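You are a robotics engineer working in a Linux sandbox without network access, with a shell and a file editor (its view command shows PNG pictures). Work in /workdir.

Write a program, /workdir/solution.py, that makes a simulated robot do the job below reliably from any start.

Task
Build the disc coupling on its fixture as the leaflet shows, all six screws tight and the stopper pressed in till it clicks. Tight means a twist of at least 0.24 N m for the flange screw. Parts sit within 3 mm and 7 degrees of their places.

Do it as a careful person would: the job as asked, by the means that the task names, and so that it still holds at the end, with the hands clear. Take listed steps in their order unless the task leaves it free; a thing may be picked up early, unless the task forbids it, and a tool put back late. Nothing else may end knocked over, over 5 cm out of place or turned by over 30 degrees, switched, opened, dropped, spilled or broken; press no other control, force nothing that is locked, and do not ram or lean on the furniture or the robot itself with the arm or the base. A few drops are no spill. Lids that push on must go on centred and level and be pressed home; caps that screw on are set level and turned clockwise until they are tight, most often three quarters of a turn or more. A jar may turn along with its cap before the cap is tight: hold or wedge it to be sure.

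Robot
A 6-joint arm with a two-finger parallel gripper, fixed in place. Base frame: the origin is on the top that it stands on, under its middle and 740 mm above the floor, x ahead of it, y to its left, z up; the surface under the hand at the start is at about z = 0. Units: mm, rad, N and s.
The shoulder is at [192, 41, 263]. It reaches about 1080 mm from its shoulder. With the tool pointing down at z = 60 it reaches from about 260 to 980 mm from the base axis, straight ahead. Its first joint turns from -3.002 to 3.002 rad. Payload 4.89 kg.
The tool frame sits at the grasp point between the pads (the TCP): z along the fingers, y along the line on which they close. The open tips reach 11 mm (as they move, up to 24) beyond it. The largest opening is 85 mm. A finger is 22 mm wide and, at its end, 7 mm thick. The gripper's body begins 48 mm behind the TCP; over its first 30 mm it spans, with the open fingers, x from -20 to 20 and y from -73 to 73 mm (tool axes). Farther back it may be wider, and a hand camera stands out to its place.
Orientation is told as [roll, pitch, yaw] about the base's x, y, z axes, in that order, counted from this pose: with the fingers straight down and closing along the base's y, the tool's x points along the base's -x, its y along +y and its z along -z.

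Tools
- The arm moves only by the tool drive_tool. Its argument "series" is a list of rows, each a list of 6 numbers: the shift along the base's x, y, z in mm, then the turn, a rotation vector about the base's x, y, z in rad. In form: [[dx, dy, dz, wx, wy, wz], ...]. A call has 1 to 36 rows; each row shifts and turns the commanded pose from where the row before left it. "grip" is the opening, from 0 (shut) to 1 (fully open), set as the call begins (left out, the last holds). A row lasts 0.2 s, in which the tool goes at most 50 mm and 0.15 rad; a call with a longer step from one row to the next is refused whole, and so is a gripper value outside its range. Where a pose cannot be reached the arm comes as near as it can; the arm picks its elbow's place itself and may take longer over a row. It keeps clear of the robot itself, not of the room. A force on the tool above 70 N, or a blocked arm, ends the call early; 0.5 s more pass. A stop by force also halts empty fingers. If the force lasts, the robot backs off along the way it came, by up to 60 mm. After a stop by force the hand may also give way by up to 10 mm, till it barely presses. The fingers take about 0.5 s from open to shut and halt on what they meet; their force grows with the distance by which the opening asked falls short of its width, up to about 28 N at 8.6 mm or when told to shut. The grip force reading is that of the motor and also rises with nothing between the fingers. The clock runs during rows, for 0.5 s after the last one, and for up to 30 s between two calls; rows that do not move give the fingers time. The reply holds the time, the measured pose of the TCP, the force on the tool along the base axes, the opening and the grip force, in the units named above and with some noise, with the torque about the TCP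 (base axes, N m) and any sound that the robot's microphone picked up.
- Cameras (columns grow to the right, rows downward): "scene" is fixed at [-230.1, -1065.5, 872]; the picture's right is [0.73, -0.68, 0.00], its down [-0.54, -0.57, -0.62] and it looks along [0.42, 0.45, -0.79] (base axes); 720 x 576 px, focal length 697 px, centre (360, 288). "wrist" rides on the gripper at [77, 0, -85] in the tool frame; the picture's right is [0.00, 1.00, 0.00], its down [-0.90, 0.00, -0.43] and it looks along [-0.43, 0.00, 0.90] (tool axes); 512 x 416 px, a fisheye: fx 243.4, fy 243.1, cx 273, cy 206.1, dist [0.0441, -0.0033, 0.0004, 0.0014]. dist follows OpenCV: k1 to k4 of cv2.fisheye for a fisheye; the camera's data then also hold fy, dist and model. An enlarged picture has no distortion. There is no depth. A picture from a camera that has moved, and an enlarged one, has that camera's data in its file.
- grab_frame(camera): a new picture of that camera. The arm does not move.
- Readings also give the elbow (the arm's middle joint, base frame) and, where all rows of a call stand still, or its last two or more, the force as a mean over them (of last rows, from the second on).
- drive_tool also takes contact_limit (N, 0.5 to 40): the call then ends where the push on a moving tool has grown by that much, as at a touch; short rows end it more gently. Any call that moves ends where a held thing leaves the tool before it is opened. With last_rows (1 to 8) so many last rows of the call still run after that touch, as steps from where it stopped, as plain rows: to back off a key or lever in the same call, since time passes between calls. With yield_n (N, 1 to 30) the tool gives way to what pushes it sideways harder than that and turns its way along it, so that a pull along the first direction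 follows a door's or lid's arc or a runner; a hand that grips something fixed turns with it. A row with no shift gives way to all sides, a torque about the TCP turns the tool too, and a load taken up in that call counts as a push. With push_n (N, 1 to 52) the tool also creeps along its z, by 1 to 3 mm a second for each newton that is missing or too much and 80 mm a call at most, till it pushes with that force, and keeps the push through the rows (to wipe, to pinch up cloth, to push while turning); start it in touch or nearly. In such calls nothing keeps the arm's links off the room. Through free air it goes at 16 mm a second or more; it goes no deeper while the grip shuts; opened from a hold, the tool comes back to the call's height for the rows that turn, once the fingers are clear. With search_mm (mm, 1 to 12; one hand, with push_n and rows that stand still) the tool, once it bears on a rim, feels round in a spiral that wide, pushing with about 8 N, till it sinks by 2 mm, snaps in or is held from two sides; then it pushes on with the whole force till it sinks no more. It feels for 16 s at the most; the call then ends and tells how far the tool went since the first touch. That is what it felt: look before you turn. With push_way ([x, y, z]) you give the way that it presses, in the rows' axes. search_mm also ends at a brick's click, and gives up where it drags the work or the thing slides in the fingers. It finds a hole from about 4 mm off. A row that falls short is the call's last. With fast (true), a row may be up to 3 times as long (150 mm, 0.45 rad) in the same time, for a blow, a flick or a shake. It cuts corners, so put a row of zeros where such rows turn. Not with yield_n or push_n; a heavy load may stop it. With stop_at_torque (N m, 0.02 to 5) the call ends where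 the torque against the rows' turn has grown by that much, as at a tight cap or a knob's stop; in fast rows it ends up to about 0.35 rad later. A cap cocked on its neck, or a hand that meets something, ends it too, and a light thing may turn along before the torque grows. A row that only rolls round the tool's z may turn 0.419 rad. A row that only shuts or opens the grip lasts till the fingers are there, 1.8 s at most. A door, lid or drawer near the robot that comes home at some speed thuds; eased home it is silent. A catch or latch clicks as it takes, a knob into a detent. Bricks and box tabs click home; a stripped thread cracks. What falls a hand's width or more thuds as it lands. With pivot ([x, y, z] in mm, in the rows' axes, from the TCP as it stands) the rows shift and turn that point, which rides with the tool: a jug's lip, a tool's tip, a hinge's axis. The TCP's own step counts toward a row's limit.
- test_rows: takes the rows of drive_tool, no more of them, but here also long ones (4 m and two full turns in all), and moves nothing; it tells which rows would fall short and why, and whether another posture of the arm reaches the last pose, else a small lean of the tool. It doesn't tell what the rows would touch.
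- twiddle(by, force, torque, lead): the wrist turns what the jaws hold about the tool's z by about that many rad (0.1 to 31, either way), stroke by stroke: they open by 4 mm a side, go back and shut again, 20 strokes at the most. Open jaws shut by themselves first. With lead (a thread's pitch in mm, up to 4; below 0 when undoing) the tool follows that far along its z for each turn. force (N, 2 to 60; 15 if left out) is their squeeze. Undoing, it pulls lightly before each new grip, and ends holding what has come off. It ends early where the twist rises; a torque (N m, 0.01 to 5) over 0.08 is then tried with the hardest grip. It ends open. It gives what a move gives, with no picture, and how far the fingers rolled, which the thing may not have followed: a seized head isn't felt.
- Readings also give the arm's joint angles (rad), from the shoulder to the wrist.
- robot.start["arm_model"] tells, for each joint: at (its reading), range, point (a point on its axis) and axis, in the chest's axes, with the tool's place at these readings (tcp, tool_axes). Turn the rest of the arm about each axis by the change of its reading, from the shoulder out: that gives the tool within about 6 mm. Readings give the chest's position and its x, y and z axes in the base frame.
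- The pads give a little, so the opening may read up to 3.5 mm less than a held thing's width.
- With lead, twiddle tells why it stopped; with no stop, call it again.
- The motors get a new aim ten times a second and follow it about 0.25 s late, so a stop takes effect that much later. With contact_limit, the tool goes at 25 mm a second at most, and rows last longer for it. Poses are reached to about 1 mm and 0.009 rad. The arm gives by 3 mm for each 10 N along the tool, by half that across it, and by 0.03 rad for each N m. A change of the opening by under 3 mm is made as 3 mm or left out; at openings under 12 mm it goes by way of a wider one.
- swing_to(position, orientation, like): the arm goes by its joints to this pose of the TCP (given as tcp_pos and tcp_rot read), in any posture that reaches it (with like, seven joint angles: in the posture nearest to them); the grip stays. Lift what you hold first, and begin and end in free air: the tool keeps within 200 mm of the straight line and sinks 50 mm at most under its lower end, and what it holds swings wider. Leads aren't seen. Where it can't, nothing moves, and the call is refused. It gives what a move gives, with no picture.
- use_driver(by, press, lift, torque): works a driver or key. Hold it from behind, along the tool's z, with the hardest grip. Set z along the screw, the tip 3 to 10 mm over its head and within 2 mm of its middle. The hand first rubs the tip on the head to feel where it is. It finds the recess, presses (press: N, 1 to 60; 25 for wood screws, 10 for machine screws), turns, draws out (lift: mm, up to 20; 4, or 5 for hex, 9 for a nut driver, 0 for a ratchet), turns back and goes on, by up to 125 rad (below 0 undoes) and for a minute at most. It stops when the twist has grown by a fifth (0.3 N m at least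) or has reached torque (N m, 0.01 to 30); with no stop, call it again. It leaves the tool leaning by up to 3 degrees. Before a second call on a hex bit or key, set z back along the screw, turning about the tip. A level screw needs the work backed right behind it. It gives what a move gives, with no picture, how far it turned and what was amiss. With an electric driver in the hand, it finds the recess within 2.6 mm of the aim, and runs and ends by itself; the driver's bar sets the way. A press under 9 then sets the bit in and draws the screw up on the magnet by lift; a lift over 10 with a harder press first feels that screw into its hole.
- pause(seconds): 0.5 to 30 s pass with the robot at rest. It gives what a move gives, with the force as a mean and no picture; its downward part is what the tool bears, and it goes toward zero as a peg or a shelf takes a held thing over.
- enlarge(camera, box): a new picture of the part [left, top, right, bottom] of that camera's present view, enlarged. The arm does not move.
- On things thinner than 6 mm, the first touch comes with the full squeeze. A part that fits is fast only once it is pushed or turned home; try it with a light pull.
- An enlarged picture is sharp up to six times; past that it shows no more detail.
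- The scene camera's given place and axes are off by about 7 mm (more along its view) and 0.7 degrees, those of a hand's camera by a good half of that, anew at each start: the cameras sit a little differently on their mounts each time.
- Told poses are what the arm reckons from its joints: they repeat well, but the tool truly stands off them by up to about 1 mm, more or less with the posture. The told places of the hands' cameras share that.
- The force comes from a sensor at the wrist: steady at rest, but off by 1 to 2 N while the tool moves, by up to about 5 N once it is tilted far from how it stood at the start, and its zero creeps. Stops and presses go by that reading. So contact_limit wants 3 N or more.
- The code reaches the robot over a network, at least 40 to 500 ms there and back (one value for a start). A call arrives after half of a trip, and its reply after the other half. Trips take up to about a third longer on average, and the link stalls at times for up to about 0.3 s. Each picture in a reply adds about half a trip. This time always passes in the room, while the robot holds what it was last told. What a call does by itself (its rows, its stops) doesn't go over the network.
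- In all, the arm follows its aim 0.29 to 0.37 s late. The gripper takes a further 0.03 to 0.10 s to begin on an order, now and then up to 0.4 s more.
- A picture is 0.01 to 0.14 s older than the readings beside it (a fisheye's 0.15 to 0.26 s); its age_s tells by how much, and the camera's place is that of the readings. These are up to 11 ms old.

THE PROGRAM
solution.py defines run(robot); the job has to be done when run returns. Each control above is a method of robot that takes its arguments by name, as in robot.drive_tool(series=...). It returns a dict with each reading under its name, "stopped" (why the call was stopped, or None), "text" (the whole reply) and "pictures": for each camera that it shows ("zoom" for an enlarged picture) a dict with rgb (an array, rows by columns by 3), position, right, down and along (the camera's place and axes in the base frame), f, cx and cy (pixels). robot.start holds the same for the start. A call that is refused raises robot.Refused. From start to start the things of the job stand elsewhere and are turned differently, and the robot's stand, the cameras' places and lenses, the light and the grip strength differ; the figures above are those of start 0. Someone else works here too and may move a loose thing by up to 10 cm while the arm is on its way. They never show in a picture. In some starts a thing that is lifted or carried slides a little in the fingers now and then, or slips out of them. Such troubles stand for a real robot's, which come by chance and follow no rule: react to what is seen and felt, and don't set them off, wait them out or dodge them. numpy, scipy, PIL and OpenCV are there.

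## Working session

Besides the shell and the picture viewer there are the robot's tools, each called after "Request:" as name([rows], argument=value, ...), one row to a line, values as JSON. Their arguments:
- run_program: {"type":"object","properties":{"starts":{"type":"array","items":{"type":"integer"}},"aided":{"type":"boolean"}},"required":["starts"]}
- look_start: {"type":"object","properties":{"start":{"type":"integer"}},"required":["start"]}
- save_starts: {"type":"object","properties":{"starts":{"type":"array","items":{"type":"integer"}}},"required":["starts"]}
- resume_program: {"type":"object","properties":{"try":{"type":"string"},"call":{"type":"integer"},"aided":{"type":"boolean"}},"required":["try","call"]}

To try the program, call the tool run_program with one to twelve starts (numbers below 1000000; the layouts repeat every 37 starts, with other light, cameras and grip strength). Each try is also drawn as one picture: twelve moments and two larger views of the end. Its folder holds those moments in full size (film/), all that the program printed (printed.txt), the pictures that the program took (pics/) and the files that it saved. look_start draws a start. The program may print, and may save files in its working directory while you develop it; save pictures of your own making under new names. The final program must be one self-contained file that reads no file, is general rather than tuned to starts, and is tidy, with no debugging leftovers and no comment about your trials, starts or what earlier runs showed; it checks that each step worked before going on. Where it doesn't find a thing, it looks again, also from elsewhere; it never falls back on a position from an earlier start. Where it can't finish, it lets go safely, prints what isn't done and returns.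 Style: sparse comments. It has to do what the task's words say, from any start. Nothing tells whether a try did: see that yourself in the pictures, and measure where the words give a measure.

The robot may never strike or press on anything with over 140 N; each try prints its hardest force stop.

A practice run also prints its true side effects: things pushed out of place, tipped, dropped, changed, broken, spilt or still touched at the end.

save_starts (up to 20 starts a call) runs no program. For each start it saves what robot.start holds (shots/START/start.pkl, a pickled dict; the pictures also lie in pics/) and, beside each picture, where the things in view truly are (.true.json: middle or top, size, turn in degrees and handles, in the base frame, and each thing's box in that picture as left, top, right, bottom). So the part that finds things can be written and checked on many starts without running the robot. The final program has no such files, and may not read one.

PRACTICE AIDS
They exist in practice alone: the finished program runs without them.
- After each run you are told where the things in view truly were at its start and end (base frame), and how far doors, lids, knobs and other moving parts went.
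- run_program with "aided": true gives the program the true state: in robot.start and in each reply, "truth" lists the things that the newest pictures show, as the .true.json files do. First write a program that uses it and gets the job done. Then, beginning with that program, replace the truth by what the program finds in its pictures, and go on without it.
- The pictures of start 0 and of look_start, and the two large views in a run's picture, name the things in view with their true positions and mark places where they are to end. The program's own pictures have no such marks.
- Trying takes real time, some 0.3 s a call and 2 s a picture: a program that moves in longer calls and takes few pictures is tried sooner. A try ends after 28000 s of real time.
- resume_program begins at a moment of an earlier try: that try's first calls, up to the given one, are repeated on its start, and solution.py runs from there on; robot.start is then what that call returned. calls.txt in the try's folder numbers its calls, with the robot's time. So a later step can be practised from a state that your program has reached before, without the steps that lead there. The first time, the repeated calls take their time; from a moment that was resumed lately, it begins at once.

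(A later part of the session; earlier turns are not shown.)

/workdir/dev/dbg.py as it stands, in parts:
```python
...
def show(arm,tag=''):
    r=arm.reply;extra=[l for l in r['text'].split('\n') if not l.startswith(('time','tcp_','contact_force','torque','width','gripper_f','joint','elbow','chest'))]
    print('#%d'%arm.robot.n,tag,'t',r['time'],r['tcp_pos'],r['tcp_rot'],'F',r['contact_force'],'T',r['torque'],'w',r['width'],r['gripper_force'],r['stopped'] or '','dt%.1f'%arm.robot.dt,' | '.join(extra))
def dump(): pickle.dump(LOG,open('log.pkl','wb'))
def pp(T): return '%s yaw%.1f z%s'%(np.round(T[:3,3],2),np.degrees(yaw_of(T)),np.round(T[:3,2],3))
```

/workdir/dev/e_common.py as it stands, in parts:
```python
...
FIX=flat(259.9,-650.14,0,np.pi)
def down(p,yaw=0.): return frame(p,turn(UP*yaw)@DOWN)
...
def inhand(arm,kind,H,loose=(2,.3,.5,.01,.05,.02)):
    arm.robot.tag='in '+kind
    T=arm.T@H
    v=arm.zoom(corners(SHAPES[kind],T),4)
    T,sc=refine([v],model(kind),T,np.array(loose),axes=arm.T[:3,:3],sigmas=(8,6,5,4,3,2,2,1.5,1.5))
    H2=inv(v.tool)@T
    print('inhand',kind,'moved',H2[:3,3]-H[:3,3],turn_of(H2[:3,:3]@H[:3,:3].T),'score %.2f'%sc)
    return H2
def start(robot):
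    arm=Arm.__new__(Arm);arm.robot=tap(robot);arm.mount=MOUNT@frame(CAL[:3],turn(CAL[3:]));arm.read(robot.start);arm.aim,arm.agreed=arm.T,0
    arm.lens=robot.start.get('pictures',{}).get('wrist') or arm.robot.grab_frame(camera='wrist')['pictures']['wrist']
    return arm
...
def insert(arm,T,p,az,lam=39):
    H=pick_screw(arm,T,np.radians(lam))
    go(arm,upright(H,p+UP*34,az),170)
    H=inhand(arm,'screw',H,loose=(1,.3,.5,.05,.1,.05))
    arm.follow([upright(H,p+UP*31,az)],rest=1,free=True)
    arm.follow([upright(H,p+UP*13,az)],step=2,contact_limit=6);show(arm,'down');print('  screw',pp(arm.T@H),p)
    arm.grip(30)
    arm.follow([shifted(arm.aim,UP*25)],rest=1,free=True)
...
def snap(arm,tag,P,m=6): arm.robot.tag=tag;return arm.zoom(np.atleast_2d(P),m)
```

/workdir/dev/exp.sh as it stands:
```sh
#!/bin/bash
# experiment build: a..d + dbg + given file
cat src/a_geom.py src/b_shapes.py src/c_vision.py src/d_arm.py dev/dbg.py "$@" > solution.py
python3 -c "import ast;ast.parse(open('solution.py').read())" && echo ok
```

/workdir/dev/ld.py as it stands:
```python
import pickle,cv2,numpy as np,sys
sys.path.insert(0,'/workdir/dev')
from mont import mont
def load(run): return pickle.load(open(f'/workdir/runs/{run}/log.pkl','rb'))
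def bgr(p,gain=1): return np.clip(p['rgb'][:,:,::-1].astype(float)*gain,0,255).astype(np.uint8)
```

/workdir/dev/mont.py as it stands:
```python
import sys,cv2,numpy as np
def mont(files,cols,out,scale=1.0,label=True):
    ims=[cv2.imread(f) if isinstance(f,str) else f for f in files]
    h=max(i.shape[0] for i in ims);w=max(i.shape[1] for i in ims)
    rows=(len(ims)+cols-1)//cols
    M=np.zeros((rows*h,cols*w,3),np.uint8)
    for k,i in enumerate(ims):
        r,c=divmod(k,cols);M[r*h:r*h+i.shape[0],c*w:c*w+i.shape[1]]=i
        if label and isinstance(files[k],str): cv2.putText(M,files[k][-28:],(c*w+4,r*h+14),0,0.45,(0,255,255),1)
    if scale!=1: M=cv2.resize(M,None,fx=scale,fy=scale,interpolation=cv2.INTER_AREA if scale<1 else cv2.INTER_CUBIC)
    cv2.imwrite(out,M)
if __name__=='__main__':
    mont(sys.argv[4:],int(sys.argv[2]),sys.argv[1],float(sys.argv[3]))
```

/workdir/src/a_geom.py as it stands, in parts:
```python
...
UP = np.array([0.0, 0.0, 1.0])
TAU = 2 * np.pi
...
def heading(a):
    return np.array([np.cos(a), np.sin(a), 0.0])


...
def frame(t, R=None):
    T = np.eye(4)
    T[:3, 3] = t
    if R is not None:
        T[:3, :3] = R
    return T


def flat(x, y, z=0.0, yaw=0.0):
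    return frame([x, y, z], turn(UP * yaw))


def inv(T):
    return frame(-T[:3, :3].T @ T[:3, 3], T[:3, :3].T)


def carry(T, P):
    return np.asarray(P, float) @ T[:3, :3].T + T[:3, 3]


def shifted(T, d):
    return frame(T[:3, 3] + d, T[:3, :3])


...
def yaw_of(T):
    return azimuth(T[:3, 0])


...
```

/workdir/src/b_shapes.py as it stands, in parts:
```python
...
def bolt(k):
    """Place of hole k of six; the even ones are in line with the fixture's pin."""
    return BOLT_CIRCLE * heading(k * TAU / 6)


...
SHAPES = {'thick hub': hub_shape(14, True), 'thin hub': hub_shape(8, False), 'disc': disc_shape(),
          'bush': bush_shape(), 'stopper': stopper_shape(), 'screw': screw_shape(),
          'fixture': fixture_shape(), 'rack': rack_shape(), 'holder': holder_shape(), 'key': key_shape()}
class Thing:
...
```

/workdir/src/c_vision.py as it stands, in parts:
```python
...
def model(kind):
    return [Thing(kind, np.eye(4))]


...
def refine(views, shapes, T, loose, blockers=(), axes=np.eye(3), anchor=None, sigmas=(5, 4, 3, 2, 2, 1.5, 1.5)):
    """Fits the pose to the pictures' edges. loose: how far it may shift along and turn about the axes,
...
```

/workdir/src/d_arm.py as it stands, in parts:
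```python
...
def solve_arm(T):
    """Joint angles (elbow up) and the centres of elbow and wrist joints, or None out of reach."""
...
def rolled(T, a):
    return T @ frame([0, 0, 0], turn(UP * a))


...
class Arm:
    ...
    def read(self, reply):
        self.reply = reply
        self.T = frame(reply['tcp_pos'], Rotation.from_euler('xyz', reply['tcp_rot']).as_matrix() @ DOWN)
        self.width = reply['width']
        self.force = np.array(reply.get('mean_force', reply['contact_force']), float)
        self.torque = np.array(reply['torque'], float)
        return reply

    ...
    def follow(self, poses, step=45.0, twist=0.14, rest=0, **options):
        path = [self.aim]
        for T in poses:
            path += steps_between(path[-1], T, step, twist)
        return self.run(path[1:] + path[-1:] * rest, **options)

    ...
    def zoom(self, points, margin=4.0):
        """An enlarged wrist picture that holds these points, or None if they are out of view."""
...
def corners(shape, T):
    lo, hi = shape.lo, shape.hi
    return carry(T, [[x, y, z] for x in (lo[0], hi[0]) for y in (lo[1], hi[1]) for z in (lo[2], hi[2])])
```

Request:
resume_program(try="012_start0", call=190)

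```text
start 0: the program ran to its end; ended at 455 s after 13 calls; force stops 0; side effects: cp key is still touched; picture: runs/013_start0/film.png
truly, at the start (base frame, mm): thick lobed hub middle [115.0, -493.0, 16.0], turned -115.0 degrees; flex disc middle [394.0, -613.0, 6.0], turned -89.0 degrees; thin lobed hub middle [322.0, -387.0, 16.0], turned 75.0 degrees; spacer bush middle [248.0, -815.0, 8.0], turned -18.0 degrees; spacer bush middle [128.0, -809.0, 8.0], turned -124.0 degrees; spacer bush middle [245.0, -536.0, 8.0], turned -100.0 degrees; spacer bush middle [272.0, -750.0, 8.0], turned -147.0 degrees; spacer bush middle [427.0, -951.0, 8.0], turned -162.0 degrees; spacer bush middle [159.0, -764.0, 8.0], turned 65.0 degrees; flange screw middle [432.0, -712.0, 7.0], turned 110.0 degrees; flange screw middle [211.0, -816.0, 7.0], turned -21.0 degrees; flange screw middle [314.0, -615.0, 11.0], turned -62.0 degrees; flange screw middle [153.0, -682.0, 7.0], turned 123.0 degrees; flange screw middle [287.0, -951.0, 7.0], turned -26.0 degrees; flange screw middle [212.0, -745.0, 7.0], turned -116.0 degrees; bore stopper middle [89.0, -865.0, 9.0], turned -16.0 degrees
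truly, at the end (base frame, mm): thick lobed hub middle [260.0, -650.0, 36.0], turned -91.0 degrees; flex disc middle [259.0, -650.0, 42.0], turned -92.0 degrees; thin lobed hub middle [322.0, -387.0, 16.0], turned 75.0 degrees; spacer bush middle [248.0, -815.0, 8.0], turned -18.0 degrees; spacer bush middle [243.0, -619.0, 39.0], turned -127.0 degrees; spacer bush middle [241.0, -680.0, 39.0], turned -103.0 degrees; spacer bush middle [272.0, -750.0, 8.0], turned -147.0 degrees; spacer bush middle [427.0, -951.0, 8.0], turned -162.0 degrees; spacer bush middle [294.0, -651.0, 39.0], turned 64.0 degrees; flange screw middle [432.0, -712.0, 7.0], turned 110.0 degrees; flange screw middle [211.0, -816.0, 7.0], turned -21.0 degrees; flange screw middle [314.0, -615.0, 11.0], turned -62.0 degrees; flange screw middle [243.0, -620.0, 38.0], turned 134.0 degrees; flange screw middle [287.0, -951.0, 7.0], turned -26.0 degrees; flange screw middle [212.0, -745.0, 7.0], turned -116.0 degrees; bore stopper middle [89.0, -865.0, 9.0], turned -16.0 degrees
inhand key moved [ 0.102 -0.086  0.27 ] [ 0.005  0.006 -0.   ] score 0.90
[ 0.73 -0.63 94.88] yaw-0.0 z[-0.006  0.005 -1.   ]
screw [ 242.25 -620.08   51.85] yaw0.0 z[ 0. -0.  1.] 0.7034326420120832
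tip [ 242.46 -620.44   65.02] yaw89.8 z[ 0.002 -0.001  1.   ]
#6 driver t 398.7 [242.9, -618.3, 151.4] [-0.002, -0.018, 2.393] F [-0.6, 0.2, -1.4] T [-0.05, -0.08, 0.0] w 15.5 27.6  dt110.7 turned: 10.315
tip [ 242.74 -617.04   56.52] yaw-42.9 z[ 0.004 -0.013  1.   ]
inhand key moved [ 0.226  0.139 -0.401] [-0.001  0.001 -0.002] score 0.87
[ 0.96 -0.49 94.48] yaw-0.1 z[-0.006  0.003 -1.   ]
screw [ 242.36 -619.4    51.54] yaw-0.0 z[0. 0. 1.] 0.6207852065231252
tip [ 242.72 -619.6    64.82] yaw90.2 z[0.005 0.001 1.   ]
#12 driver t 454.0 [241.4, -619.1, 143.7] [0.009, -0.021, -2.416] F [-0.5, -1.2, 0.2] T [-0.02, -0.11, 0.0] w 15.5 28.0 the grip bears no more twist dt91.8 turned: 8.674 | stopped: the grip bears no more twist
tip [ 240.87 -620.05   49.22] yaw41.7 z[0.007 0.014 1.   ]
```

```bash
cd /workdir; sed -n 10,25p /tmp/top.log; cat runs/013_start0/printed.txt | cut -c1-500; python3 - <<'E'
import sys;sys.path.insert(0,'dev')
from ld import *
L=load('013_start0');print([t for t,r,p in L])
mont([bgr(p,1.5) for t,r,p in L[1:] if t!='in key'],3,'v/a.png',0.7)
E
```

```text
%Cpu(s):  2.5 us,  0.0 sy,  0.0 ni, 97.5 id,  0.0 wa,  0.0 hi,  0.0 si,  0.0 st 
  440 root      20   0   20944  15356   5612 S   5.0   0.4   0:12.61 python3.13
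    1 root      10 -10   65328  13400  10036 S   0.0   0.3   0:10.24 process_a+
%Cpu(s):  0.0 us,  0.0 sy,  0.0 ni,100.0 id,  0.0 wa,  0.0 hi,  0.0 si,  0.0 st 
    1 root      10 -10   65328  13400  10036 S   0.0   0.3   0:10.24 process_a+
    2 root      20   0       0      0      0 S   0.0   0.0   0:00.00 kthreadd
%Cpu(s):  0.0 us,  2.4 sy,  0.0 ni, 97.6 id,  0.0 wa,  0.0 hi,  0.0 si,  0.0 st 
    1 root      10 -10   64812  12980  10036 S   0.0   0.3   0:10.26 process_a+
    2 root      20   0       0      0      0 S   0.0   0.0   0:00.00 kthreadd
%Cpu(s):  0.0 us,  0.0 sy,  0.0 ni,100.0 id,  0.0 wa,  0.0 hi,  0.0 si,  0.0 st 
    1 root      10 -10   64812  12980  10036 S   0.0   0.3   0:10.26 process_a+
    2 root      20   0       0      0      0 S   0.0   0.0   0:00.00 kthreadd
%Cpu(s):  0.0 us,  2.4 sy,  0.0 ni, 97.6 id,  0.0 wa,  0.0 hi,  0.0 si,  0.0 st 
    1 root      10 -10   64812  12980  10036 S   0.0   0.3   0:10.27 process_a+
    2 root      20   0       0      0      0 S   0.0   0.0   0:00.00 kthreadd
%Cpu(s):  0.0 us,  0.0 sy,  0.0 ni,100.0 id,  0.0 wa,  0.0 hi,  0.0 si,  0.0 st 
inhand key moved [ 0.102 -0.086  0.27 ] [ 0.005  0.006 -0.   ] score 0.90
[ 0.73 -0.63 94.88] yaw-0.0 z[-0.006  0.005 -1.   ]
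screw [ 242.25 -620.08   51.85] yaw0.0 z[ 0. -0.  1.] 0.7034326420120832
tip [ 242.46 -620.44   65.02] yaw89.8 z[ 0.002 -0.001  1.   ]
#6 driver t 398.7 [242.9, -618.3, 151.4] [-0.002, -0.018, 2.393] F [-0.6, 0.2, -1.4] T [-0.05, -0.08, 0.0] w 15.5 27.6  dt110.7 turned: 10.315
tip [ 242.74 -617.04   56.52] yaw-42.9 z[ 0.004 -0.013  1.   ]
inhand key moved [ 0.226  0.139 -0.401] [-0.001  0.001 -0.002] score 0.87
[ 0.96 -0.49 94.48] yaw-0.1 z[-0.006  0.003 -1.   ]
screw [ 242.36 -619.4    51.54] yaw-0.0 z[0. 0. 1.] 0.6207852065231252
tip [ 242.72 -619.6    64.82] yaw90.2 z[0.005 0.001 1.   ]
#12 driver t 454.0 [241.4, -619.1, 143.7] [0.009, -0.021, -2.416] F [-0.5, -1.2, 0.2] T [-0.02, -0.11, 0.0] w 15.5 28.0 the grip bears no more twist dt91.8 turned: 8.674 | stopped: the grip bears no more twist
tip [ 240.87 -620.05   49.22] yaw41.7 z[0.007 0.014 1.   ]
['', 'in key', 'screw', 'tip', 'in key', 'screw', 'tip']
```

```bash
cd /workdir
cat > dev/e7.py <<'E'

def run(robot):
    arm=start(robot);print(robot.start['text'].split('\n')[9])
    try:
        p=carry(FIX,bolt(5)+UP*47.5)
        H=frame([0.7,-0.6,94.7],np.diag([1.,-1,-1]));S=frame(p+UP*4.3)
        yaw=1.57+(solve_arm(arm.T)[0][5]+2.75)
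        T=flat(*(p+UP*24),yaw)@inv(H)
        arm.follow([shifted(arm.aim,UP*8),shifted(T,-T[:3,0]*8)],rest=1,free=True)
        H=inhand(arm,'key',H,loose=(1,1,.3,.02,.02,.02));print(pp(H))
        arm.robot.tag='screw';v=arm.zoom(corners(SHAPES['screw'],S)[1::2],3)
        bl=[Thing('key',arm.T@H),Thing('disc',FIX@flat(0,0,35.5))]
        S,sc=refine([v],model('screw'),S,np.array([1,1,.1,1e-4,1e-4,1e-4]),bl);print('screw',pp(S),sc)
        top=S[:3,3]+UP*8
        for k in range(7):
            T=down(top,yaw+np.pi);T=shifted(T,-T[:3,:3]@H[:3,3])
            arm.follow([shifted(T,UP*3)],rest=1,free=True,twist=0.14);print('tip',pp(arm.T@H),arm.reply['joint angles'][-1])
            arm.follow([shifted(T,-UP*9)],step=1.5,contact_limit=4);print('touch',pp(arm.T@H),arm.force)
            for part in (3,10):
                arm.run([rolled(arm.aim,0.41*(i+1)) for i in range(part)],push_n=8,stop_at_torque=0.3);show(arm,'turn');print('   tip',pp(arm.T@H),arm.reply['joint angles'][-1])
                if arm.reply['stopped']: break
            if arm.reply['stopped']:
                for i in range(6):
                    arm.follow([rolled(arm.aim,0.02)],rest=2);show(arm,'more')
                    if abs(arm.torque[2])>0.4: break
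                break
            arm.follow([shifted(arm.aim,UP*12)],step=6)
            back=arm.reply['joint angles'][-1]+2.75
            arm.run([rolled(arm.aim,-back*(i+1)/14) for i in range(14)],free=True)
        snap(arm,'tip',carry(arm.T@H,[[0,0,0],[0,0,-10]]),10)
    finally: dump()
E
dev/exp.sh dev/e_common.py dev/e7.py
```

```text
ok
```

Request:
resume_program(try="012_start0", call=190)

```text
start 0: the program ran to its end; ended at 410 s after 33 calls; force stops 0; side effects: cp key is still touched; picture: runs/014_start0/film.png
truly, at the start (base frame, mm): thick lobed hub middle [115.0, -493.0, 16.0], turned -115.0 degrees; flex disc middle [394.0, -613.0, 6.0], turned -89.0 degrees; thin lobed hub middle [322.0, -387.0, 16.0], turned 75.0 degrees; spacer bush middle [248.0, -815.0, 8.0], turned -18.0 degrees; spacer bush middle [128.0, -809.0, 8.0], turned -124.0 degrees; spacer bush middle [245.0, -536.0, 8.0], turned -100.0 degrees; spacer bush middle [272.0, -750.0, 8.0], turned -147.0 degrees; spacer bush middle [427.0, -951.0, 8.0], turned -162.0 degrees; spacer bush middle [159.0, -764.0, 8.0], turned 65.0 degrees; flange screw middle [432.0, -712.0, 7.0], turned 110.0 degrees; flange screw middle [211.0, -816.0, 7.0], turned -21.0 degrees; flange screw middle [314.0, -615.0, 11.0], turned -62.0 degrees; flange screw middle [153.0, -682.0, 7.0], turned 123.0 degrees; flange screw middle [287.0, -951.0, 7.0], turned -26.0 degrees; flange screw middle [212.0, -745.0, 7.0], turned -116.0 degrees; bore stopper middle [89.0, -865.0, 9.0], turned -16.0 degrees
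truly, at the end (base frame, mm): thick lobed hub middle [261.0, -650.0, 36.0], turned -90.0 degrees; flex disc middle [260.0, -649.0, 42.0], turned -90.0 degrees; thin lobed hub middle [322.0, -387.0, 16.0], turned 75.0 degrees; spacer bush middle [248.0, -815.0, 8.0], turned -18.0 degrees; spacer bush middle [243.0, -619.0, 39.0], turned -125.0 degrees; spacer bush middle [242.0, -680.0, 39.0], turned -102.0 degrees; spacer bush middle [272.0, -750.0, 8.0], turned -147.0 degrees; spacer bush middle [427.0, -951.0, 8.0], turned -162.0 degrees; spacer bush middle [295.0, -650.0, 39.0], turned 65.0 degrees; flange screw middle [432.0, -712.0, 7.0], turned 110.0 degrees; flange screw middle [211.0, -816.0, 7.0], turned -21.0 degrees; flange screw middle [314.0, -615.0, 11.0], turned -62.0 degrees; flange screw middle [243.0, -619.0, 38.0], turned 127.0 degrees; flange screw middle [287.0, -951.0, 7.0], turned -26.0 degrees; flange screw middle [212.0, -745.0, 7.0], turned -116.0 degrees; bore stopper middle [89.0, -865.0, 9.0], turned -16.0 degrees
 27.7  dt6.0 
   tip [ 241.5  -620.11   58.03] yaw-179.6 z[-0.004 -0.009  1.   ] -1.517
#14 turn t 369.0 [242.2, -620.4, 152.3] [-0.005, -0.007, 2.206] F [-0.1, 0.3, 5.7] T [0.02, -0.19, 0.02] w 15.5 28.3  dt12.8 
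   tip [ 242.91 -619.43   57.34] yaw-54.4 z[ 0.005 -0.01   1.   ] 2.581
tip [ 242.56 -620.79   62.54] yaw-108.4 z[-0.001  0.001  1.   ] -2.758
touch [ 242.4  -620.25   57.44] yaw-108.7 z[ 0.001 -0.     1.   ] [-1.   0.4  0. ]
#19 turn t 380.2 [241.8, -619.7, 152.2] [0.002, 0.0, 0.024] F [-0.7, 1.6, 6.4] T [0.13, -0.09, 0.01] w 15.5 27.8  dt5.7 
   tip [ 241.51 -620.19   57.23] yaw-179.4 z[-0.004 -0.006  1.   ] -1.518
#20 turn t 383.9 [242.3, -619.8, 151.4] [-0.003, -0.002, 2.21] F [0.0, 0.8, 8.3] T [0.01, -0.13, 0.02] w 15.5 28.3  dt12.6 
   tip [ 243.14 -619.32   56.44] yaw-54.1 z[ 0.004 -0.005  1.   ] 2.58
tip [ 241.76 -618.87   62.33] yaw-109.0 z[ 0.003 -0.008  1.   ] -2.749
touch [ 242.74 -620.03   56.33] yaw-109.0 z[ 0.001 -0.008  1.   ] [-0.6 -0.2  0.1]
#25 turn t 395.4 [241.7, -619.8, 151.0] [0.004, -0.004, 0.03] F [0.0, 0.7, 6.4] T [0.08, -0.05, 0.03] w 15.5 27.5  dt6.2 
   tip [ 241.78 -620.09   56.03] yaw-179.0 z[-0.008 -0.008  1.   ] -1.525
#26 turn t 398.2 [241.3, -620.2, 150.6] [0.001, 0.012, -2.431] F [-0.8, -0.3, -0.4] T [-0.23, -0.08, 0.08] w 15.8 28.2 stopped in row 8: the torque grew by the amount asked; the commanded pose is now the measured one dt8.6 stopped in row 8: the torque grew by the amount asked; the commanded pose is now the measured one
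   tip [ 242.02 -618.82   55.64] yaw40.0 z[-0.009 -0.002  1.   ] 0.932
#27 more t 399.9 [241.3, -620.1, 150.6] [0.0, 0.012, -2.377] F [-0.5, 0.0, -0.3] T [-0.01, -0.07, 0.01] w 15.5 27.9  dt4.1 mean force: [-0.59, -0.17, -0.23]
#28 more t 401.7 [241.3, -620.1, 150.6] [0.0, 0.012, -2.395] F [-0.6, 0.0, 0.0] T [-0.01, -0.09, 0.0] w 15.5 28.1  dt4.0 mean force: [-0.38, 0.03, -0.3]
#29 more t 403.4 [241.3, -620.1, 150.5] [0.0, 0.012, -2.412] F [-0.6, 0.3, -0.6] T [-0.03, -0.09, 0.0] w 15.5 27.7  dt3.7 mean force: [-0.58, 0.03, -0.6]
#30 more t 405.2 [241.3, -620.1, 150.5] [0.0, 0.012, -2.435] F [-0.3, -0.1, -0.6] T [0.0, -0.03, 0.01] w 15.5 27.7  dt4.4 mean force: [-0.5, 0.09, -0.41]
#31 more t 406.9 [241.3, -620.1, 150.5] [0.0, 0.012, -2.452] F [-0.5, 0.2, -0.5] T [-0.02, -0.07, 0.01] w 15.5 27.5  dt3.7 mean force: [-0.4, 0.16, -0.32]
#32 more t 408.7 [241.3, -620.1, 150.5] [0.0, 0.012, -2.475] F [-0.4, 0.3, 0.4] T [-0.04, -0.05, 0.02] w 15.5 27.7  dt3.7 mean force: [-0.56, 0.12, -0.03]
```

```bash
cd /workdir; cat runs/014_start0/printed.txt | cut -c1-300
```

```text
joints allow a turn about the tool's z of: [2.967, -3.142]
inhand key moved [-0.395 -0.076  0.265] [-0.004 -0.004  0.013] score 0.48
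[ 0.3  -0.68 94.97] yaw0.8 z[ 0.004 -0.004 -1.   ]
screw [ 242.38 -619.89   51.8 ] yaw-0.0 z[0. 0. 1.] 0.6520895548294627
tip [ 242.34 -620.56   63.04] yaw-108.7 z[-0.003  0.002  1.   ] -2.754
touch [ 242.6  -620.55   59.94] yaw-108.8 z[-0.003 -0.     1.   ] [-0.8 -0.6 -0.7]
#7 turn t 350.4 [241.6, -619.8, 154.1] [0.0, -0.002, 0.027] F [-1.3, 0.8, 8.5] T [0.06, 0.0, 0.04] w 15.5 27.7  dt4.4 
   tip [ 241.5  -620.48   59.13] yaw-179.2 z[-0.006 -0.004  1.   ] -1.522
#8 turn t 354.0 [241.4, -620.0, 153.4] [-0.005, 0.002, 2.208] F [0.4, 0.0, 7.7] T [-0.04, -0.26, 0.02] w 15.5 27.8  dt8.5 
   tip [ 242.62 -619.71   58.44] yaw-54.2 z[ 0.    -0.003  1.   ] 2.58
tip [ 243.16 -620.16   63.04] yaw-108.6 z[-0.003 -0.005  1.   ] -2.754
touch [ 242.66 -620.16   58.34] yaw-108.6 z[-0.003 -0.005  1.   ] [-1.2  0.3  0.3]
#13 turn t 365.5 [241.8, -619.9, 153.0] [0.005, 0.0, 0.021] F [-1.3, 0.8, 6.1] T [-0.05, 0.02, 0.02] w 15.5 27.7  dt6.0 
   tip [ 241.5  -620.11   58.03] yaw-179.6 z[-0.004 -0.009  1.   ] -1.517
#14 turn t 369.0 [242.2, -620.4, 152.3] [-0.005, -0.007, 2.206] F [-0.1, 0.3, 5.7] T [0.02, -0.19, 0.02] w 15.5 28.3  dt12.8 
   tip [ 242.91 -619.43   57.34] yaw-54.4 z[ 0.005 -0.01   1.   ] 2.581
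tip [ 242.56 -620.79   62.54] yaw-108.4 z[-0.001  0.001  1.   ] -2.758
touch [ 242.4  -620.25   57.44] yaw-108.7 z[ 0.001 -0.     1.   ] [-1.   0.4  0. ]
#19 turn t 380.2 [241.8, -619.7, 152.2] [0.002, 0.0, 0.024] F [-0.7, 1.6, 6.4] T [0.13, -0.09, 0.01] w 15.5 27.8  dt5.7 
   tip [ 241.51 -620.19   57.23] yaw-179.4 z[-0.004 -0.006  1.   ] -1.518
#20 turn t 383.9 [242.3, -619.8, 151.4] [-0.003, -0.002, 2.21] F [0.0, 0.8, 8.3] T [0.01, -0.13, 0.02] w 15.5 28.3  dt12.6 
   tip [ 243.14 -619.32   56.44] yaw-54.1 z[ 0.004 -0.005  1.   ] 2.58
tip [ 241.76 -618.87   62.33] yaw-109.0 z[ 0.003 -0.008  1.   ] -2.749
touch [ 242.74 -620.03   56.33] yaw-109.0 z[ 0.001 -0.008  1.   ] [-0.6 -0.2  0.1]
#25 turn t 395.4 [241.7, -619.8, 151.0] [0.004, -0.004, 0.03] F [0.0, 0.7, 6.4] T [0.08, -0.05, 0.03] w 15.5 27.5  dt6.2 
   tip [ 241.78 -620.09   56.03] yaw-179.0 z[-0.008 -0.008  1.   ] -1.525
#26 turn t 398.2 [241.3, -620.2, 150.6] [0.001, 0.012, -2.431] F [-0.8, -0.3, -0.4] T [-0.23, -0.08, 0.08] w 15.8 28.2 stopped in row 8: the torque grew by the amount asked; the commanded pose is now the measured one dt8.6 stopped in row 8: the torque grew by the amount asked; the commanded pose is 
   tip [ 242.02 -618.82   55.64] yaw40.0 z[-0.009 -0.002  1.   ] 0.932
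#27 more t 399.9 [241.3, -620.1, 150.6] [0.0, 0.012, -2.377] F [-0.5, 0.0, -0.3] T [-0.01, -0.07, 0.01] w 15.5 27.9  dt4.1 mean force: [-0.59, -0.17, -0.23]
#28 more t 401.7 [241.3, -620.1, 150.6] [0.0, 0.012, -2.395] F [-0.6, 0.0, 0.0] T [-0.01, -0.09, 0.0] w 15.5 28.1  dt4.0 mean force: [-0.38, 0.03, -0.3]
#29 more t 403.4 [241.3, -620.1, 150.5] [0.0, 0.012, -2.412] F [-0.6, 0.3, -0.6] T [-0.03, -0.09, 0.0] w 15.5 27.7  dt3.7 mean force: [-0.58, 0.03, -0.6]
#30 more t 405.2 [241.3, -620.1, 150.5] [0.0, 0.012, -2.435] F [-0.3, -0.1, -0.6] T [0.0, -0.03, 0.01] w 15.5 27.7  dt4.4 mean force: [-0.5, 0.09, -0.41]
#31 more t 406.9 [241.3, -620.1, 150.5] [0.0, 0.012, -2.452] F [-0.5, 0.2, -0.5] T [-0.02, -0.07, 0.01] w 15.5 27.5  dt3.7 mean force: [-0.4, 0.16, -0.32]
#32 more t 408.7 [241.3, -620.1, 150.5] [0.0, 0.012, -2.475] F [-0.4, 0.3, 0.4] T [-0.04, -0.05, 0.02] w 15.5 27.7  dt3.7 mean force: [-0.56, 0.12, -0.03]
```

```bash
cd /workdir
sed -n 212,218p runs/014_start0/calls.txt; cat > dev/e8.py <<'E'

def run(robot):
    arm=start(robot)
    try:
        p=np.array([242.6,-619.6,47.5]);top=p+UP*8
        H=frame([0.5,-0.65,94.8],np.diag([1.,-1,-1]))
        rng=np.random.default_rng(1)
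        arm.follow([shifted(arm.aim,UP*10)],step=6)
        back=arm.reply['joint angles'][-1]+1.5
        arm.run([rolled(arm.aim,-back*(i+1)/8) for i in range(8)],free=True);R0=arm.aim[:3,:3]
        for k,off in enumerate(([0,0],[0.8,0],[0,-0.8],[-0.8,0.3],[0,1.3])):
            R=down(top,yaw_of(frame(top,R0))+np.pi+rng.uniform(-.5,.5))[:3,:3];T=frame(top+[*off,0]-R@H[:3,3],R)
            arm.follow([shifted(T,UP*4)],rest=1,free=True)
            arm.follow([shifted(T,-UP*9)],step=1.5,contact_limit=4);print('touch',off,pp(arm.T@H),arm.force)
            A=arm.aim
            for part in range(3):
                n=24;r=[1.0,1.5,2.0][part]*(part>0)
                A=arm.aim
                arm.run([shifted(rolled(A,0.05*(i+1)),r*np.sin(np.pi*(i+1)/n)*heading(i*TAU/6)) for i in range(n)],push_n=8,stop_at_torque=0.15);show(arm,'turn');print('   tip',pp(arm.T@H))
                if arm.reply['stopped']: break
            arm.run([arm.aim]*8,push_n=10);show(arm,'push');print('   tip',pp(arm.T@H))
            if (arm.T@H)[2,3]<53.5 and k==0:
                for i in range(12):
                    arm.follow([rolled(arm.aim,0.02)],rest=2);show(arm,'more')
                    if abs(arm.torque[2])>0.38: break
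                arm.follow([rolled(arm.aim,-0.07)],rest=2);show(arm,'back')
            arm.follow([shifted(arm.aim,UP*14)],step=4,contact_limit=15);show(arm,'out')
    finally: dump()
E
dev/exp.sh dev/e_common.py dev/e8.py
```

```text
212 389.5 s drive_tool
213 391.1 s drive_tool
214 393.6 s drive_tool
215 395.4 s drive_tool
216 398.2 s drive_tool
217 399.9 s drive_tool
218 401.7 s drive_tool
ok
```

Request:
resume_program(try="014_start0", call=216)

```text
start 0: the program crashed; ended at 402 s after 3 calls; force stops 0; side effects: cp key is still touched; picture: runs/015_start0/film.png
truly, at the start (base frame, mm): thick lobed hub middle [115.0, -493.0, 16.0], turned -115.0 degrees; flex disc middle [394.0, -613.0, 6.0], turned -89.0 degrees; thin lobed hub middle [322.0, -387.0, 16.0], turned 75.0 degrees; spacer bush middle [248.0, -815.0, 8.0], turned -18.0 degrees; spacer bush middle [128.0, -809.0, 8.0], turned -124.0 degrees; spacer bush middle [245.0, -536.0, 8.0], turned -100.0 degrees; spacer bush middle [272.0, -750.0, 8.0], turned -147.0 degrees; spacer bush middle [427.0, -951.0, 8.0], turned -162.0 degrees; spacer bush middle [159.0, -764.0, 8.0], turned 65.0 degrees; flange screw middle [432.0, -712.0, 7.0], turned 110.0 degrees; flange screw middle [211.0, -816.0, 7.0], turned -21.0 degrees; flange screw middle [314.0, -615.0, 11.0], turned -62.0 degrees; flange screw middle [153.0, -682.0, 7.0], turned 123.0 degrees; flange screw middle [287.0, -951.0, 7.0], turned -26.0 degrees; flange screw middle [212.0, -745.0, 7.0], turned -116.0 degrees; bore stopper middle [89.0, -865.0, 9.0], turned -16.0 degrees
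truly, at the end (base frame, mm): thick lobed hub middle [261.0, -650.0, 43.0], turned -91.0 degrees; flex disc middle [261.0, -651.0, 49.0], turned -91.0 degrees; thin lobed hub middle [322.0, -387.0, 16.0], turned 75.0 degrees; spacer bush middle [248.0, -815.0, 8.0], turned -18.0 degrees; spacer bush middle [243.0, -681.0, 45.0], turned -103.0 degrees; spacer bush middle [272.0, -750.0, 8.0], turned -147.0 degrees; spacer bush middle [427.0, -951.0, 8.0], turned -162.0 degrees; spacer bush middle [295.0, -651.0, 45.0], turned 65.0 degrees; flange screw middle [432.0, -712.0, 7.0], turned 110.0 degrees; flange screw middle [211.0, -816.0, 7.0], turned -21.0 degrees; flange screw middle [314.0, -615.0, 11.0], turned -62.0 degrees; flange screw middle [243.0, -620.0, 47.0], turned 164.0 degrees; flange screw middle [287.0, -951.0, 7.0], turned -26.0 degrees; flange screw middle [212.0, -745.0, 7.0], turned -116.0 degrees; bore stopper middle [89.0, -865.0, 9.0], turned -16.0 degrees; red hex key middle [243.0, -621.0, 114.0], turned 127.0 degrees
Traceback (most recent call last):
  File "solution.py", line 861, in run
    arm.run([rolled(arm.aim,-back*(i+1)/8) for i in range(8)],free=True);R0=arm.aim[:3,:3]
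    ~~~~~~~^^^^^^^^^^^^^^^^^^^^^^^^^^^^^^^^^^^^^^^^^^^^^^^^^^^^^^^^^^^^^
  File "solution.py", line 708, in run
    reply = self.read(self.robot.drive_tool(series=rows, **options))
                      ~~~~~~~~~~~~~~~~~~~~~^^^^^^^^^^^^^^^^^^^^^^^^
  File "solution.py", line 759, in call
    t=time.time();r=getattr(robot,name)(**k);s.n+=1;s.dt=time.time()-t
                    ~~~~~~~~~~~~~~~~~~~^^^^^
Refused: row 1 steps farther than a row can; nothing moved
```

```bash
cd /workdir; cat runs/015_start0/printed.txt | sed 's/stopped in row.*//' | cut -c1-200
```

```text
Traceback (most recent call last):
  File "solution.py", line 861, in run
    arm.run([rolled(arm.aim,-back*(i+1)/8) for i in range(8)],free=True);R0=arm.aim[:3,:3]
    ~~~~~~~^^^^^^^^^^^^^^^^^^^^^^^^^^^^^^^^^^^^^^^^^^^^^^^^^^^^^^^^^^^^^
  File "solution.py", line 708, in run
    reply = self.read(self.robot.drive_tool(series=rows, **options))
                      ~~~~~~~~~~~~~~~~~~~~~^^^^^^^^^^^^^^^^^^^^^^^^
  File "solution.py", line 759, in call
    t=time.time();r=getattr(robot,name)(**k);s.n+=1;s.dt=time.time()-t
                    ~~~~~~~~~~~~~~~~~~~^^^^^
Refused: row 1 steps farther than a row can; nothing moved
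```

```bash
cd /workdir
python3 - <<'E'
s=open('dev/e8.py').read()
s=s.replace("        arm.follow([shifted(arm.aim,UP*10)],step=6)\n","        show(arm,'start');print('   tip',pp(arm.T@H));arm.follow([rolled(arm.aim,-0.07)],rest=2);show(arm,'back')\n        arm.follow([shifted(arm.aim,UP*14)],step=3,rest=2);show(arm,'up')\n").replace("/8) for i in range(8)]","/12) for i in range(12)]")
open('dev/e8.py','w').write(s)
E
dev/exp.sh dev/e_common.py dev/e8.py
```

```text
ok
```

Request:
resume_program(try="014_start0", call=216)

```text
start 0: the program ran to its end; ended at 512 s after 45 calls; force stops 0; side effects: cp key is still touched; picture: runs/016_start0/film.png
truly, at the start (base frame, mm): thick lobed hub middle [115.0, -493.0, 16.0], turned -115.0 degrees; flex disc middle [394.0, -613.0, 6.0], turned -89.0 degrees; thin lobed hub middle [322.0, -387.0, 16.0], turned 75.0 degrees; spacer bush middle [248.0, -815.0, 8.0], turned -18.0 degrees; spacer bush middle [128.0, -809.0, 8.0], turned -124.0 degrees; spacer bush middle [245.0, -536.0, 8.0], turned -100.0 degrees; spacer bush middle [272.0, -750.0, 8.0], turned -147.0 degrees; spacer bush middle [427.0, -951.0, 8.0], turned -162.0 degrees; spacer bush middle [159.0, -764.0, 8.0], turned 65.0 degrees; flange screw middle [432.0, -712.0, 7.0], turned 110.0 degrees; flange screw middle [211.0, -816.0, 7.0], turned -21.0 degrees; flange screw middle [314.0, -615.0, 11.0], turned -62.0 degrees; flange screw middle [153.0, -682.0, 7.0], turned 123.0 degrees; flange screw middle [287.0, -951.0, 7.0], turned -26.0 degrees; flange screw middle [212.0, -745.0, 7.0], turned -116.0 degrees; bore stopper middle [89.0, -865.0, 9.0], turned -16.0 degrees
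truly, at the end (base frame, mm): thick lobed hub middle [261.0, -650.0, 42.0], turned -92.0 degrees; flex disc middle [260.0, -651.0, 48.0], turned -92.0 degrees; thin lobed hub middle [322.0, -387.0, 16.0], turned 75.0 degrees; spacer bush middle [248.0, -815.0, 8.0], turned -18.0 degrees; spacer bush middle [244.0, -620.0, 46.0], turned -128.0 degrees; spacer bush middle [242.0, -681.0, 45.0], turned -104.0 degrees; spacer bush middle [272.0, -750.0, 8.0], turned -147.0 degrees; spacer bush middle [427.0, -951.0, 8.0], turned -162.0 degrees; spacer bush middle [295.0, -652.0, 44.0], turned 63.0 degrees; flange screw middle [432.0, -712.0, 7.0], turned 110.0 degrees; flange screw middle [211.0, -816.0, 7.0], turned -21.0 degrees; flange screw middle [314.0, -615.0, 11.0], turned -62.0 degrees; flange screw middle [243.0, -620.0, 45.0], turned 137.0 degrees; flange screw middle [287.0, -951.0, 7.0], turned -26.0 degrees; flange screw middle [212.0, -745.0, 7.0], turned -116.0 degrees; bore stopper middle [89.0, -865.0, 9.0], turned -16.0 degrees
-1.1, 0.8, 9.1] T [0.09, -0.03, 0.11] w 15.5 28.2  dt8.9 mean force: [-1.07, 0.89, 7.82]
   tip [ 243.45 -621.08   48.8 ] yaw160.0 z[-0.007  0.008  1.   ]
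#32 out t 468.5 [243.9, -619.5, 150.3] [-0.005, -0.009, -0.344] F [-0.2, -1.2, -7.0] T [-0.07, -0.11, 0.15] w 15.5 28.0  dt6.7 
touch [-0.8, 0.3] [ 241.38 -618.56   53.4 ] yaw-154.1 z[-0.    -0.004  1.   ] [-0.5  0.5  0. ]
#35 turn t 478.8 [241.8, -618.2, 147.9] [-0.005, 0.002, -0.743] F [-0.3, -0.6, 8.3] T [-0.09, -0.07, 0.02] w 15.5 27.8  dt18.0 
   tip [ 240.53 -618.56   53.11] yaw137.4 z[0.005 0.002 1.   ]
#36 turn t 484.7 [241.7, -618.2, 147.9] [0.0, -0.003, -1.939] F [-1.9, 0.1, 8.5] T [0.04, -0.05, 0.01] w 15.5 27.9  dt16.5 
   tip [ 241.17 -617.76   53.1 ] yaw68.9 z[0.001 0.003 1.   ]
#37 turn t 488.1 [241.3, -619.3, 144.3] [0.011, -0.003, -2.437] F [-0.9, -1.3, 0.2] T [-0.05, -0.14, 0.02] w 15.5 27.4 stopped in row 12: the torque grew by the amount asked; the commanded pose is now the measured one dt10.0 stopped in row 12: the torque grew by the amount asked; the commanded pose is now the measured one
   tip [ 241.72 -619.46   49.5 ] yaw40.4 z[-0.005  0.01   1.   ]
#38 push t 490.9 [241.4, -619.5, 143.4] [0.009, -0.002, -2.437] F [-0.8, 1.1, 8.6] T [0.17, -0.11, 0.05] w 15.5 27.7  dt7.8 mean force: [-0.98, 1.08, 8.3]
   tip [ 241.77 -619.45   48.6 ] yaw40.4 z[-0.004  0.008  1.   ]
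#39 out t 492.8 [241.6, -619.3, 151.2] [0.012, -0.002, -2.437] F [0.5, -1.4, -5.0] T [0.05, -0.24, 0.04] w 15.5 27.4  dt5.3 
touch [0, 1.3] [ 242.69 -617.95   53.4 ] yaw169.4 z[-0.005 -0.001  1.   ] [-0.9 -0.1  0.2]
#42 turn t 505.4 [243.5, -619.5, 143.4] [-0.003, -0.005, -1.381] F [-2.0, -3.7, 6.3] T [-0.25, -0.13, 0.1] w 15.5 27.9  dt16.1 
   tip [ 242.58 -619.65   48.6 ] yaw100.9 z[0.002 0.005 1.   ]
#43 turn t 506.9 [243.5, -619.4, 143.4] [-0.003, -0.005, -1.412] F [-0.8, -0.8, 0.2] T [-0.01, -0.1, 0.01] w 15.5 28.1 stopped in row 3: the torque grew by the amount asked; the commanded pose is now the measured one dt3.6 stopped in row 3: the torque grew by the amount asked; the commanded pose is now the measured one
   tip [ 242.57 -619.52   48.6 ] yaw99.1 z[0.002 0.005 1.   ]
#44 push t 509.6 [243.6, -620.0, 143.4] [-0.003, -0.002, -1.407] F [-0.9, 2.2, 11.5] T [0.21, -0.02, 0.06] w 15.5 27.8  dt7.9 mean force: [-0.9, 1.37, 9.03]
   tip [ 242.63 -619.85   48.6 ] yaw99.4 z[0.003 0.002 1.   ]
#45 out t 511.5 [244.3, -619.6, 149.9] [-0.003, -0.006, -1.408] F [0.0, -1.5, -6.8] T [-0.05, -0.13, 0.14] w 15.5 27.9  dt4.7
```

```bash
cd /workdir; cat runs/016_start0/printed.txt | sed 's/stopped in row.*/STOP/' | cut -c1-200
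```

```text
#1 start t 398.8 [242.1, -618.7, 143.6] [-0.009, -0.004, 2.21] F [-2.4, 2.4, 0.3] T [0.08, -0.03, 0.09] w 15.5 28.1  dt3.1 
   tip [ 243.38 -617.9    48.81] yaw-53.4 z[-0.005 -0.009  1.   ]
#2 back t 401.2 [241.9, -618.5, 143.6] [-0.009, 0.002, 2.274] F [-1.7, 0.9, -0.2] T [0.02, 0.07, 0.0] w 15.5 27.5  dt6.0 mean force: [-1.7, 0.68, -0.1]
#3 up t 403.8 [242.6, -619.3, 157.9] [-0.01, 0.005, 2.274] F [-0.2, 0.0, -1.4] T [0.0, -0.03, 0.01] w 15.5 27.8  dt5.0 mean force: [-0.29, 0.06, -0.99]
touch [0, 0] [ 242.32 -619.46   53.7 ] yaw-178.7 z[0. 0. 1.] [-0.5  0.1  0.3]
#7 turn t 417.1 [243.3, -619.6, 144.1] [-0.002, -0.013, -1.051] F [0.0, -0.7, 0.1] T [-0.07, -0.07, 0.02] w 15.5 28.0 STOP
   tip [ 242.94 -620.65   49.3 ] yaw119.8 z[-0.005  0.012  1.   ]
#8 push t 419.9 [243.2, -620.0, 143.6] [0.0, -0.007, -1.047] F [-0.1, 1.6, 8.8] T [0.16, 0.01, 0.02] w 15.5 27.4  dt7.7 mean force: [-0.56, 1.56, 8.39]
   tip [ 242.72 -620.47   48.8 ] yaw120.0 z[-0.004  0.006  1.   ]
#9 more t 421.6 [243.2, -620.3, 143.6] [0.0, -0.005, -1.063] F [-0.3, 1.4, 8.6] T [0.05, -0.04, 0.11] w 15.5 27.7  dt4.2 mean force: [-0.51, 1.17, 8.54]
#10 more t 423.4 [243.3, -620.8, 143.6] [0.0, -0.004, -1.086] F [-0.3, 1.2, 9.0] T [0.05, -0.07, 0.16] w 15.5 28.1  dt4.3 mean force: [-0.24, 0.87, 8.7]
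#11 more t 425.2 [243.3, -620.9, 143.6] [0.0, -0.004, -1.105] F [-0.2, 1.0, 8.7] T [-0.05, -0.06, 0.2] w 15.5 27.7  dt5.5 mean force: [-0.07, 0.9, 8.73]
#12 more t 426.9 [243.3, -620.9, 143.6] [0.0, -0.005, -1.126] F [-0.4, -0.4, 7.6] T [-0.03, -0.08, 0.2] w 15.5 27.7  dt6.6 mean force: [-0.61, 0.39, 8.74]
#13 more t 428.7 [243.2, -620.4, 143.5] [-0.002, -0.009, -1.145] F [-0.8, -0.3, 9.2] T [0.15, -0.09, 0.23] w 15.5 27.8  dt7.7 mean force: [-0.86, -1.04, 8.32]
#14 more t 430.4 [243.2, -620.8, 143.5] [-0.002, -0.007, -1.162] F [-0.3, -0.4, 7.0] T [-0.17, -0.13, 0.24] w 15.5 28.1  dt9.1 mean force: [-0.62, 0.68, 8.94]
#15 more t 432.2 [243.1, -620.3, 143.5] [-0.002, -0.012, -1.182] F [-0.6, -0.5, 9.2] T [0.09, -0.12, 0.26] w 15.5 27.5  dt9.7 mean force: [-0.7, -0.96, 8.28]
#16 more t 434.0 [243.4, -620.6, 143.5] [-0.003, -0.009, -1.201] F [-1.7, 0.3, 9.5] T [0.24, 0.03, 0.29] w 15.5 27.9  dt8.1 mean force: [-1.7, -0.08, 8.57]
#17 more t 435.7 [243.0, -620.5, 143.5] [-0.002, -0.012, -1.218] F [0.2, -1.0, 7.8] T [0.0, -0.16, 0.31] w 15.5 27.8  dt7.6 mean force: [-0.1, -0.17, 8.23]
#18 more t 437.5 [243.1, -620.8, 143.5] [-0.002, -0.012, -1.243] F [-0.8, 1.3, 8.7] T [0.11, -0.11, 0.32] w 15.5 28.3  dt7.9 mean force: [-1.19, 0.59, 8.57]
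#19 more t 439.2 [243.1, -620.3, 143.4] [-0.002, -0.016, -1.259] F [-0.7, -0.7, 8.2] T [0.04, -0.14, 0.34] w 15.5 28.4  dt7.9 mean force: [-0.79, -0.95, 8.1]
#20 more t 441.0 [242.9, -620.7, 143.4] [0.0, -0.014, -1.279] F [-0.2, 0.2, 8.5] T [0.14, -0.11, 0.37] w 15.5 27.7  dt8.5 mean force: [-0.07, -0.23, 8.19]
#21 back t 442.9 [242.9, -621.1, 143.4] [0.002, -0.011, -1.222] F [-0.6, 0.1, 8.4] T [-0.07, -0.13, 0.0] w 15.5 28.0  dt8.3 mean force: [-0.4, -0.17, 8.29]
#22 out t 444.9 [243.0, -620.1, 150.5] [0.002, -0.012, -1.22] F [-0.5, -3.8, -5.6] T [-0.23, -0.14, 0.05] w 15.5 27.6  dt6.4 
touch [0.8, 0] [ 243.55 -619.11   52.5 ] yaw-154.3 z[-0.004  0.     1.   ] [-1.1  1.  -0.5]
#25 turn t 454.5 [244.5, -619.2, 143.5] [-0.004, 0.0, -0.218] F [-0.8, -0.7, 0.3] T [-0.02, -0.18, 0.02] w 15.5 27.9 STOP
   tip [ 243.79 -620.1    48.7 ] yaw167.5 z[0.001 0.004 1.   ]
#26 push t 457.2 [244.5, -620.0, 143.4] [0.0, 0.0, -0.211] F [-0.5, 1.5, 9.2] T [0.16, -0.12, 0.04] w 15.5 28.1  dt9.0 mean force: [-0.42, 1.58, 8.71]
   tip [ 243.87 -620.53   48.6 ] yaw167.9 z[0. 0. 1.]
#27 out t 459.2 [244.8, -619.5, 151.4] [-0.003, -0.005, -0.208] F [0.3, -0.7, -5.2] T [-0.1, -0.2, 0.05] w 15.5 27.4  dt6.5 
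touch [0, -0.8] [ 243.68 -620.15   56.6 ] yaw160.9 z[-0.006  0.004  1.   ] [0.4 0.4 0. ]
#30 turn t 463.8 [243.0, -619.1, 149.3] [-0.004, -0.01, -0.351] F [0.1, -1.6, -4.2] T [-0.12, -0.08, 0.08] w 15.5 27.6 STOP
   tip [ 243.07 -620.22   54.5 ] yaw159.9 z[-0.008  0.007  1.   ]
#31 push t 466.5 [243.5, -619.9, 143.6] [-0.005, -0.009, -0.349] F [-1.1, 0.8, 9.1] T [0.09, -0.03, 0.11] w 15.5 28.2  dt8.9 mean force: [-1.07, 0.89, 7.82]
   tip [ 243.45 -621.08   48.8 ] yaw160.0 z[-0.007  0.008  1.   ]
#32 out t 468.5 [243.9, -619.5, 150.3] [-0.005, -0.009, -0.344] F [-0.2, -1.2, -7.0] T [-0.07, -0.11, 0.15] w 15.5 28.0  dt6.7 
touch [-0.8, 0.3] [ 241.38 -618.56   53.4 ] yaw-154.1 z[-0.    -0.004  1.   ] [-0.5  0.5  0. ]
#35 turn t 478.8 [241.8, -618.2, 147.9] [-0.005, 0.002, -0.743] F [-0.3, -0.6, 8.3] T [-0.09, -0.07, 0.02] w 15.5 27.8  dt18.0 
   tip [ 240.53 -618.56   53.11] yaw137.4 z[0.005 0.002 1.   ]
#36 turn t 484.7 [241.7, -618.2, 147.9] [0.0, -0.003, -1.939] F [-1.9, 0.1, 8.5] T [0.04, -0.05, 0.01] w 15.5 27.9  dt16.5 
   tip [ 241.17 -617.76   53.1 ] yaw68.9 z[0.001 0.003 1.   ]
#37 turn t 488.1 [241.3, -619.3, 144.3] [0.011, -0.003, -2.437] F [-0.9, -1.3, 0.2] T [-0.05, -0.14, 0.02] w 15.5 27.4 STOP
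   tip [ 241.72 -619.46   49.5 ] yaw40.4 z[-0.005  0.01   1.   ]
#38 push t 490.9 [241.4, -619.5, 143.4] [0.009, -0.002, -2.437] F [-0.8, 1.1, 8.6] T [0.17, -0.11, 0.05] w 15.5 27.7  dt7.8 mean force: [-0.98, 1.08, 8.3]
   tip [ 241.77 -619.45   48.6 ] yaw40.4 z[-0.004  0.008  1.   ]
#39 out t 492.8 [241.6, -619.3, 151.2] [0.012, -0.002, -2.437] F [0.5, -1.4, -5.0] T [0.05, -0.24, 0.04] w 15.5 27.4  dt5.3 
touch [0, 1.3] [ 242.69 -617.95   53.4 ] yaw169.4 z[-0.005 -0.001  1.   ] [-0.9 -0.1  0.2]
#42 turn t 505.4 [243.5, -619.5, 143.4] [-0.003, -0.005, -1.381] F [-2.0, -3.7, 6.3] T [-0.25, -0.13, 0.1] w 15.5 27.9  dt16.1 
   tip [ 242.58 -619.65   48.6 ] yaw100.9 z[0.002 0.005 1.   ]
#43 turn t 506.9 [243.5, -619.4, 143.4] [-0.003, -0.005, -1.412] F [-0.8, -0.8, 0.2] T [-0.01, -0.1, 0.01] w 15.5 28.1 STOP
   tip [ 242.57 -619.52   48.6 ] yaw99.1 z[0.002 0.005 1.   ]
#44 push t 509.6 [243.6, -620.0, 143.4] [-0.003, -0.002, -1.407] F [-0.9, 2.2, 11.5] T [0.21, -0.02, 0.06] w 15.5 27.8  dt7.9 mean force: [-0.9, 1.37, 9.03]
   tip [ 242.63 -619.85   48.6 ] yaw99.4 z[0.003 0.002 1.   ]
#45 out t 511.5 [244.3, -619.6, 149.9] [-0.003, -0.006, -1.408] F [0.0, -1.5, -6.8] T [-0.05, -0.13, 0.14] w 15.5 27.9  dt4.7 
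```

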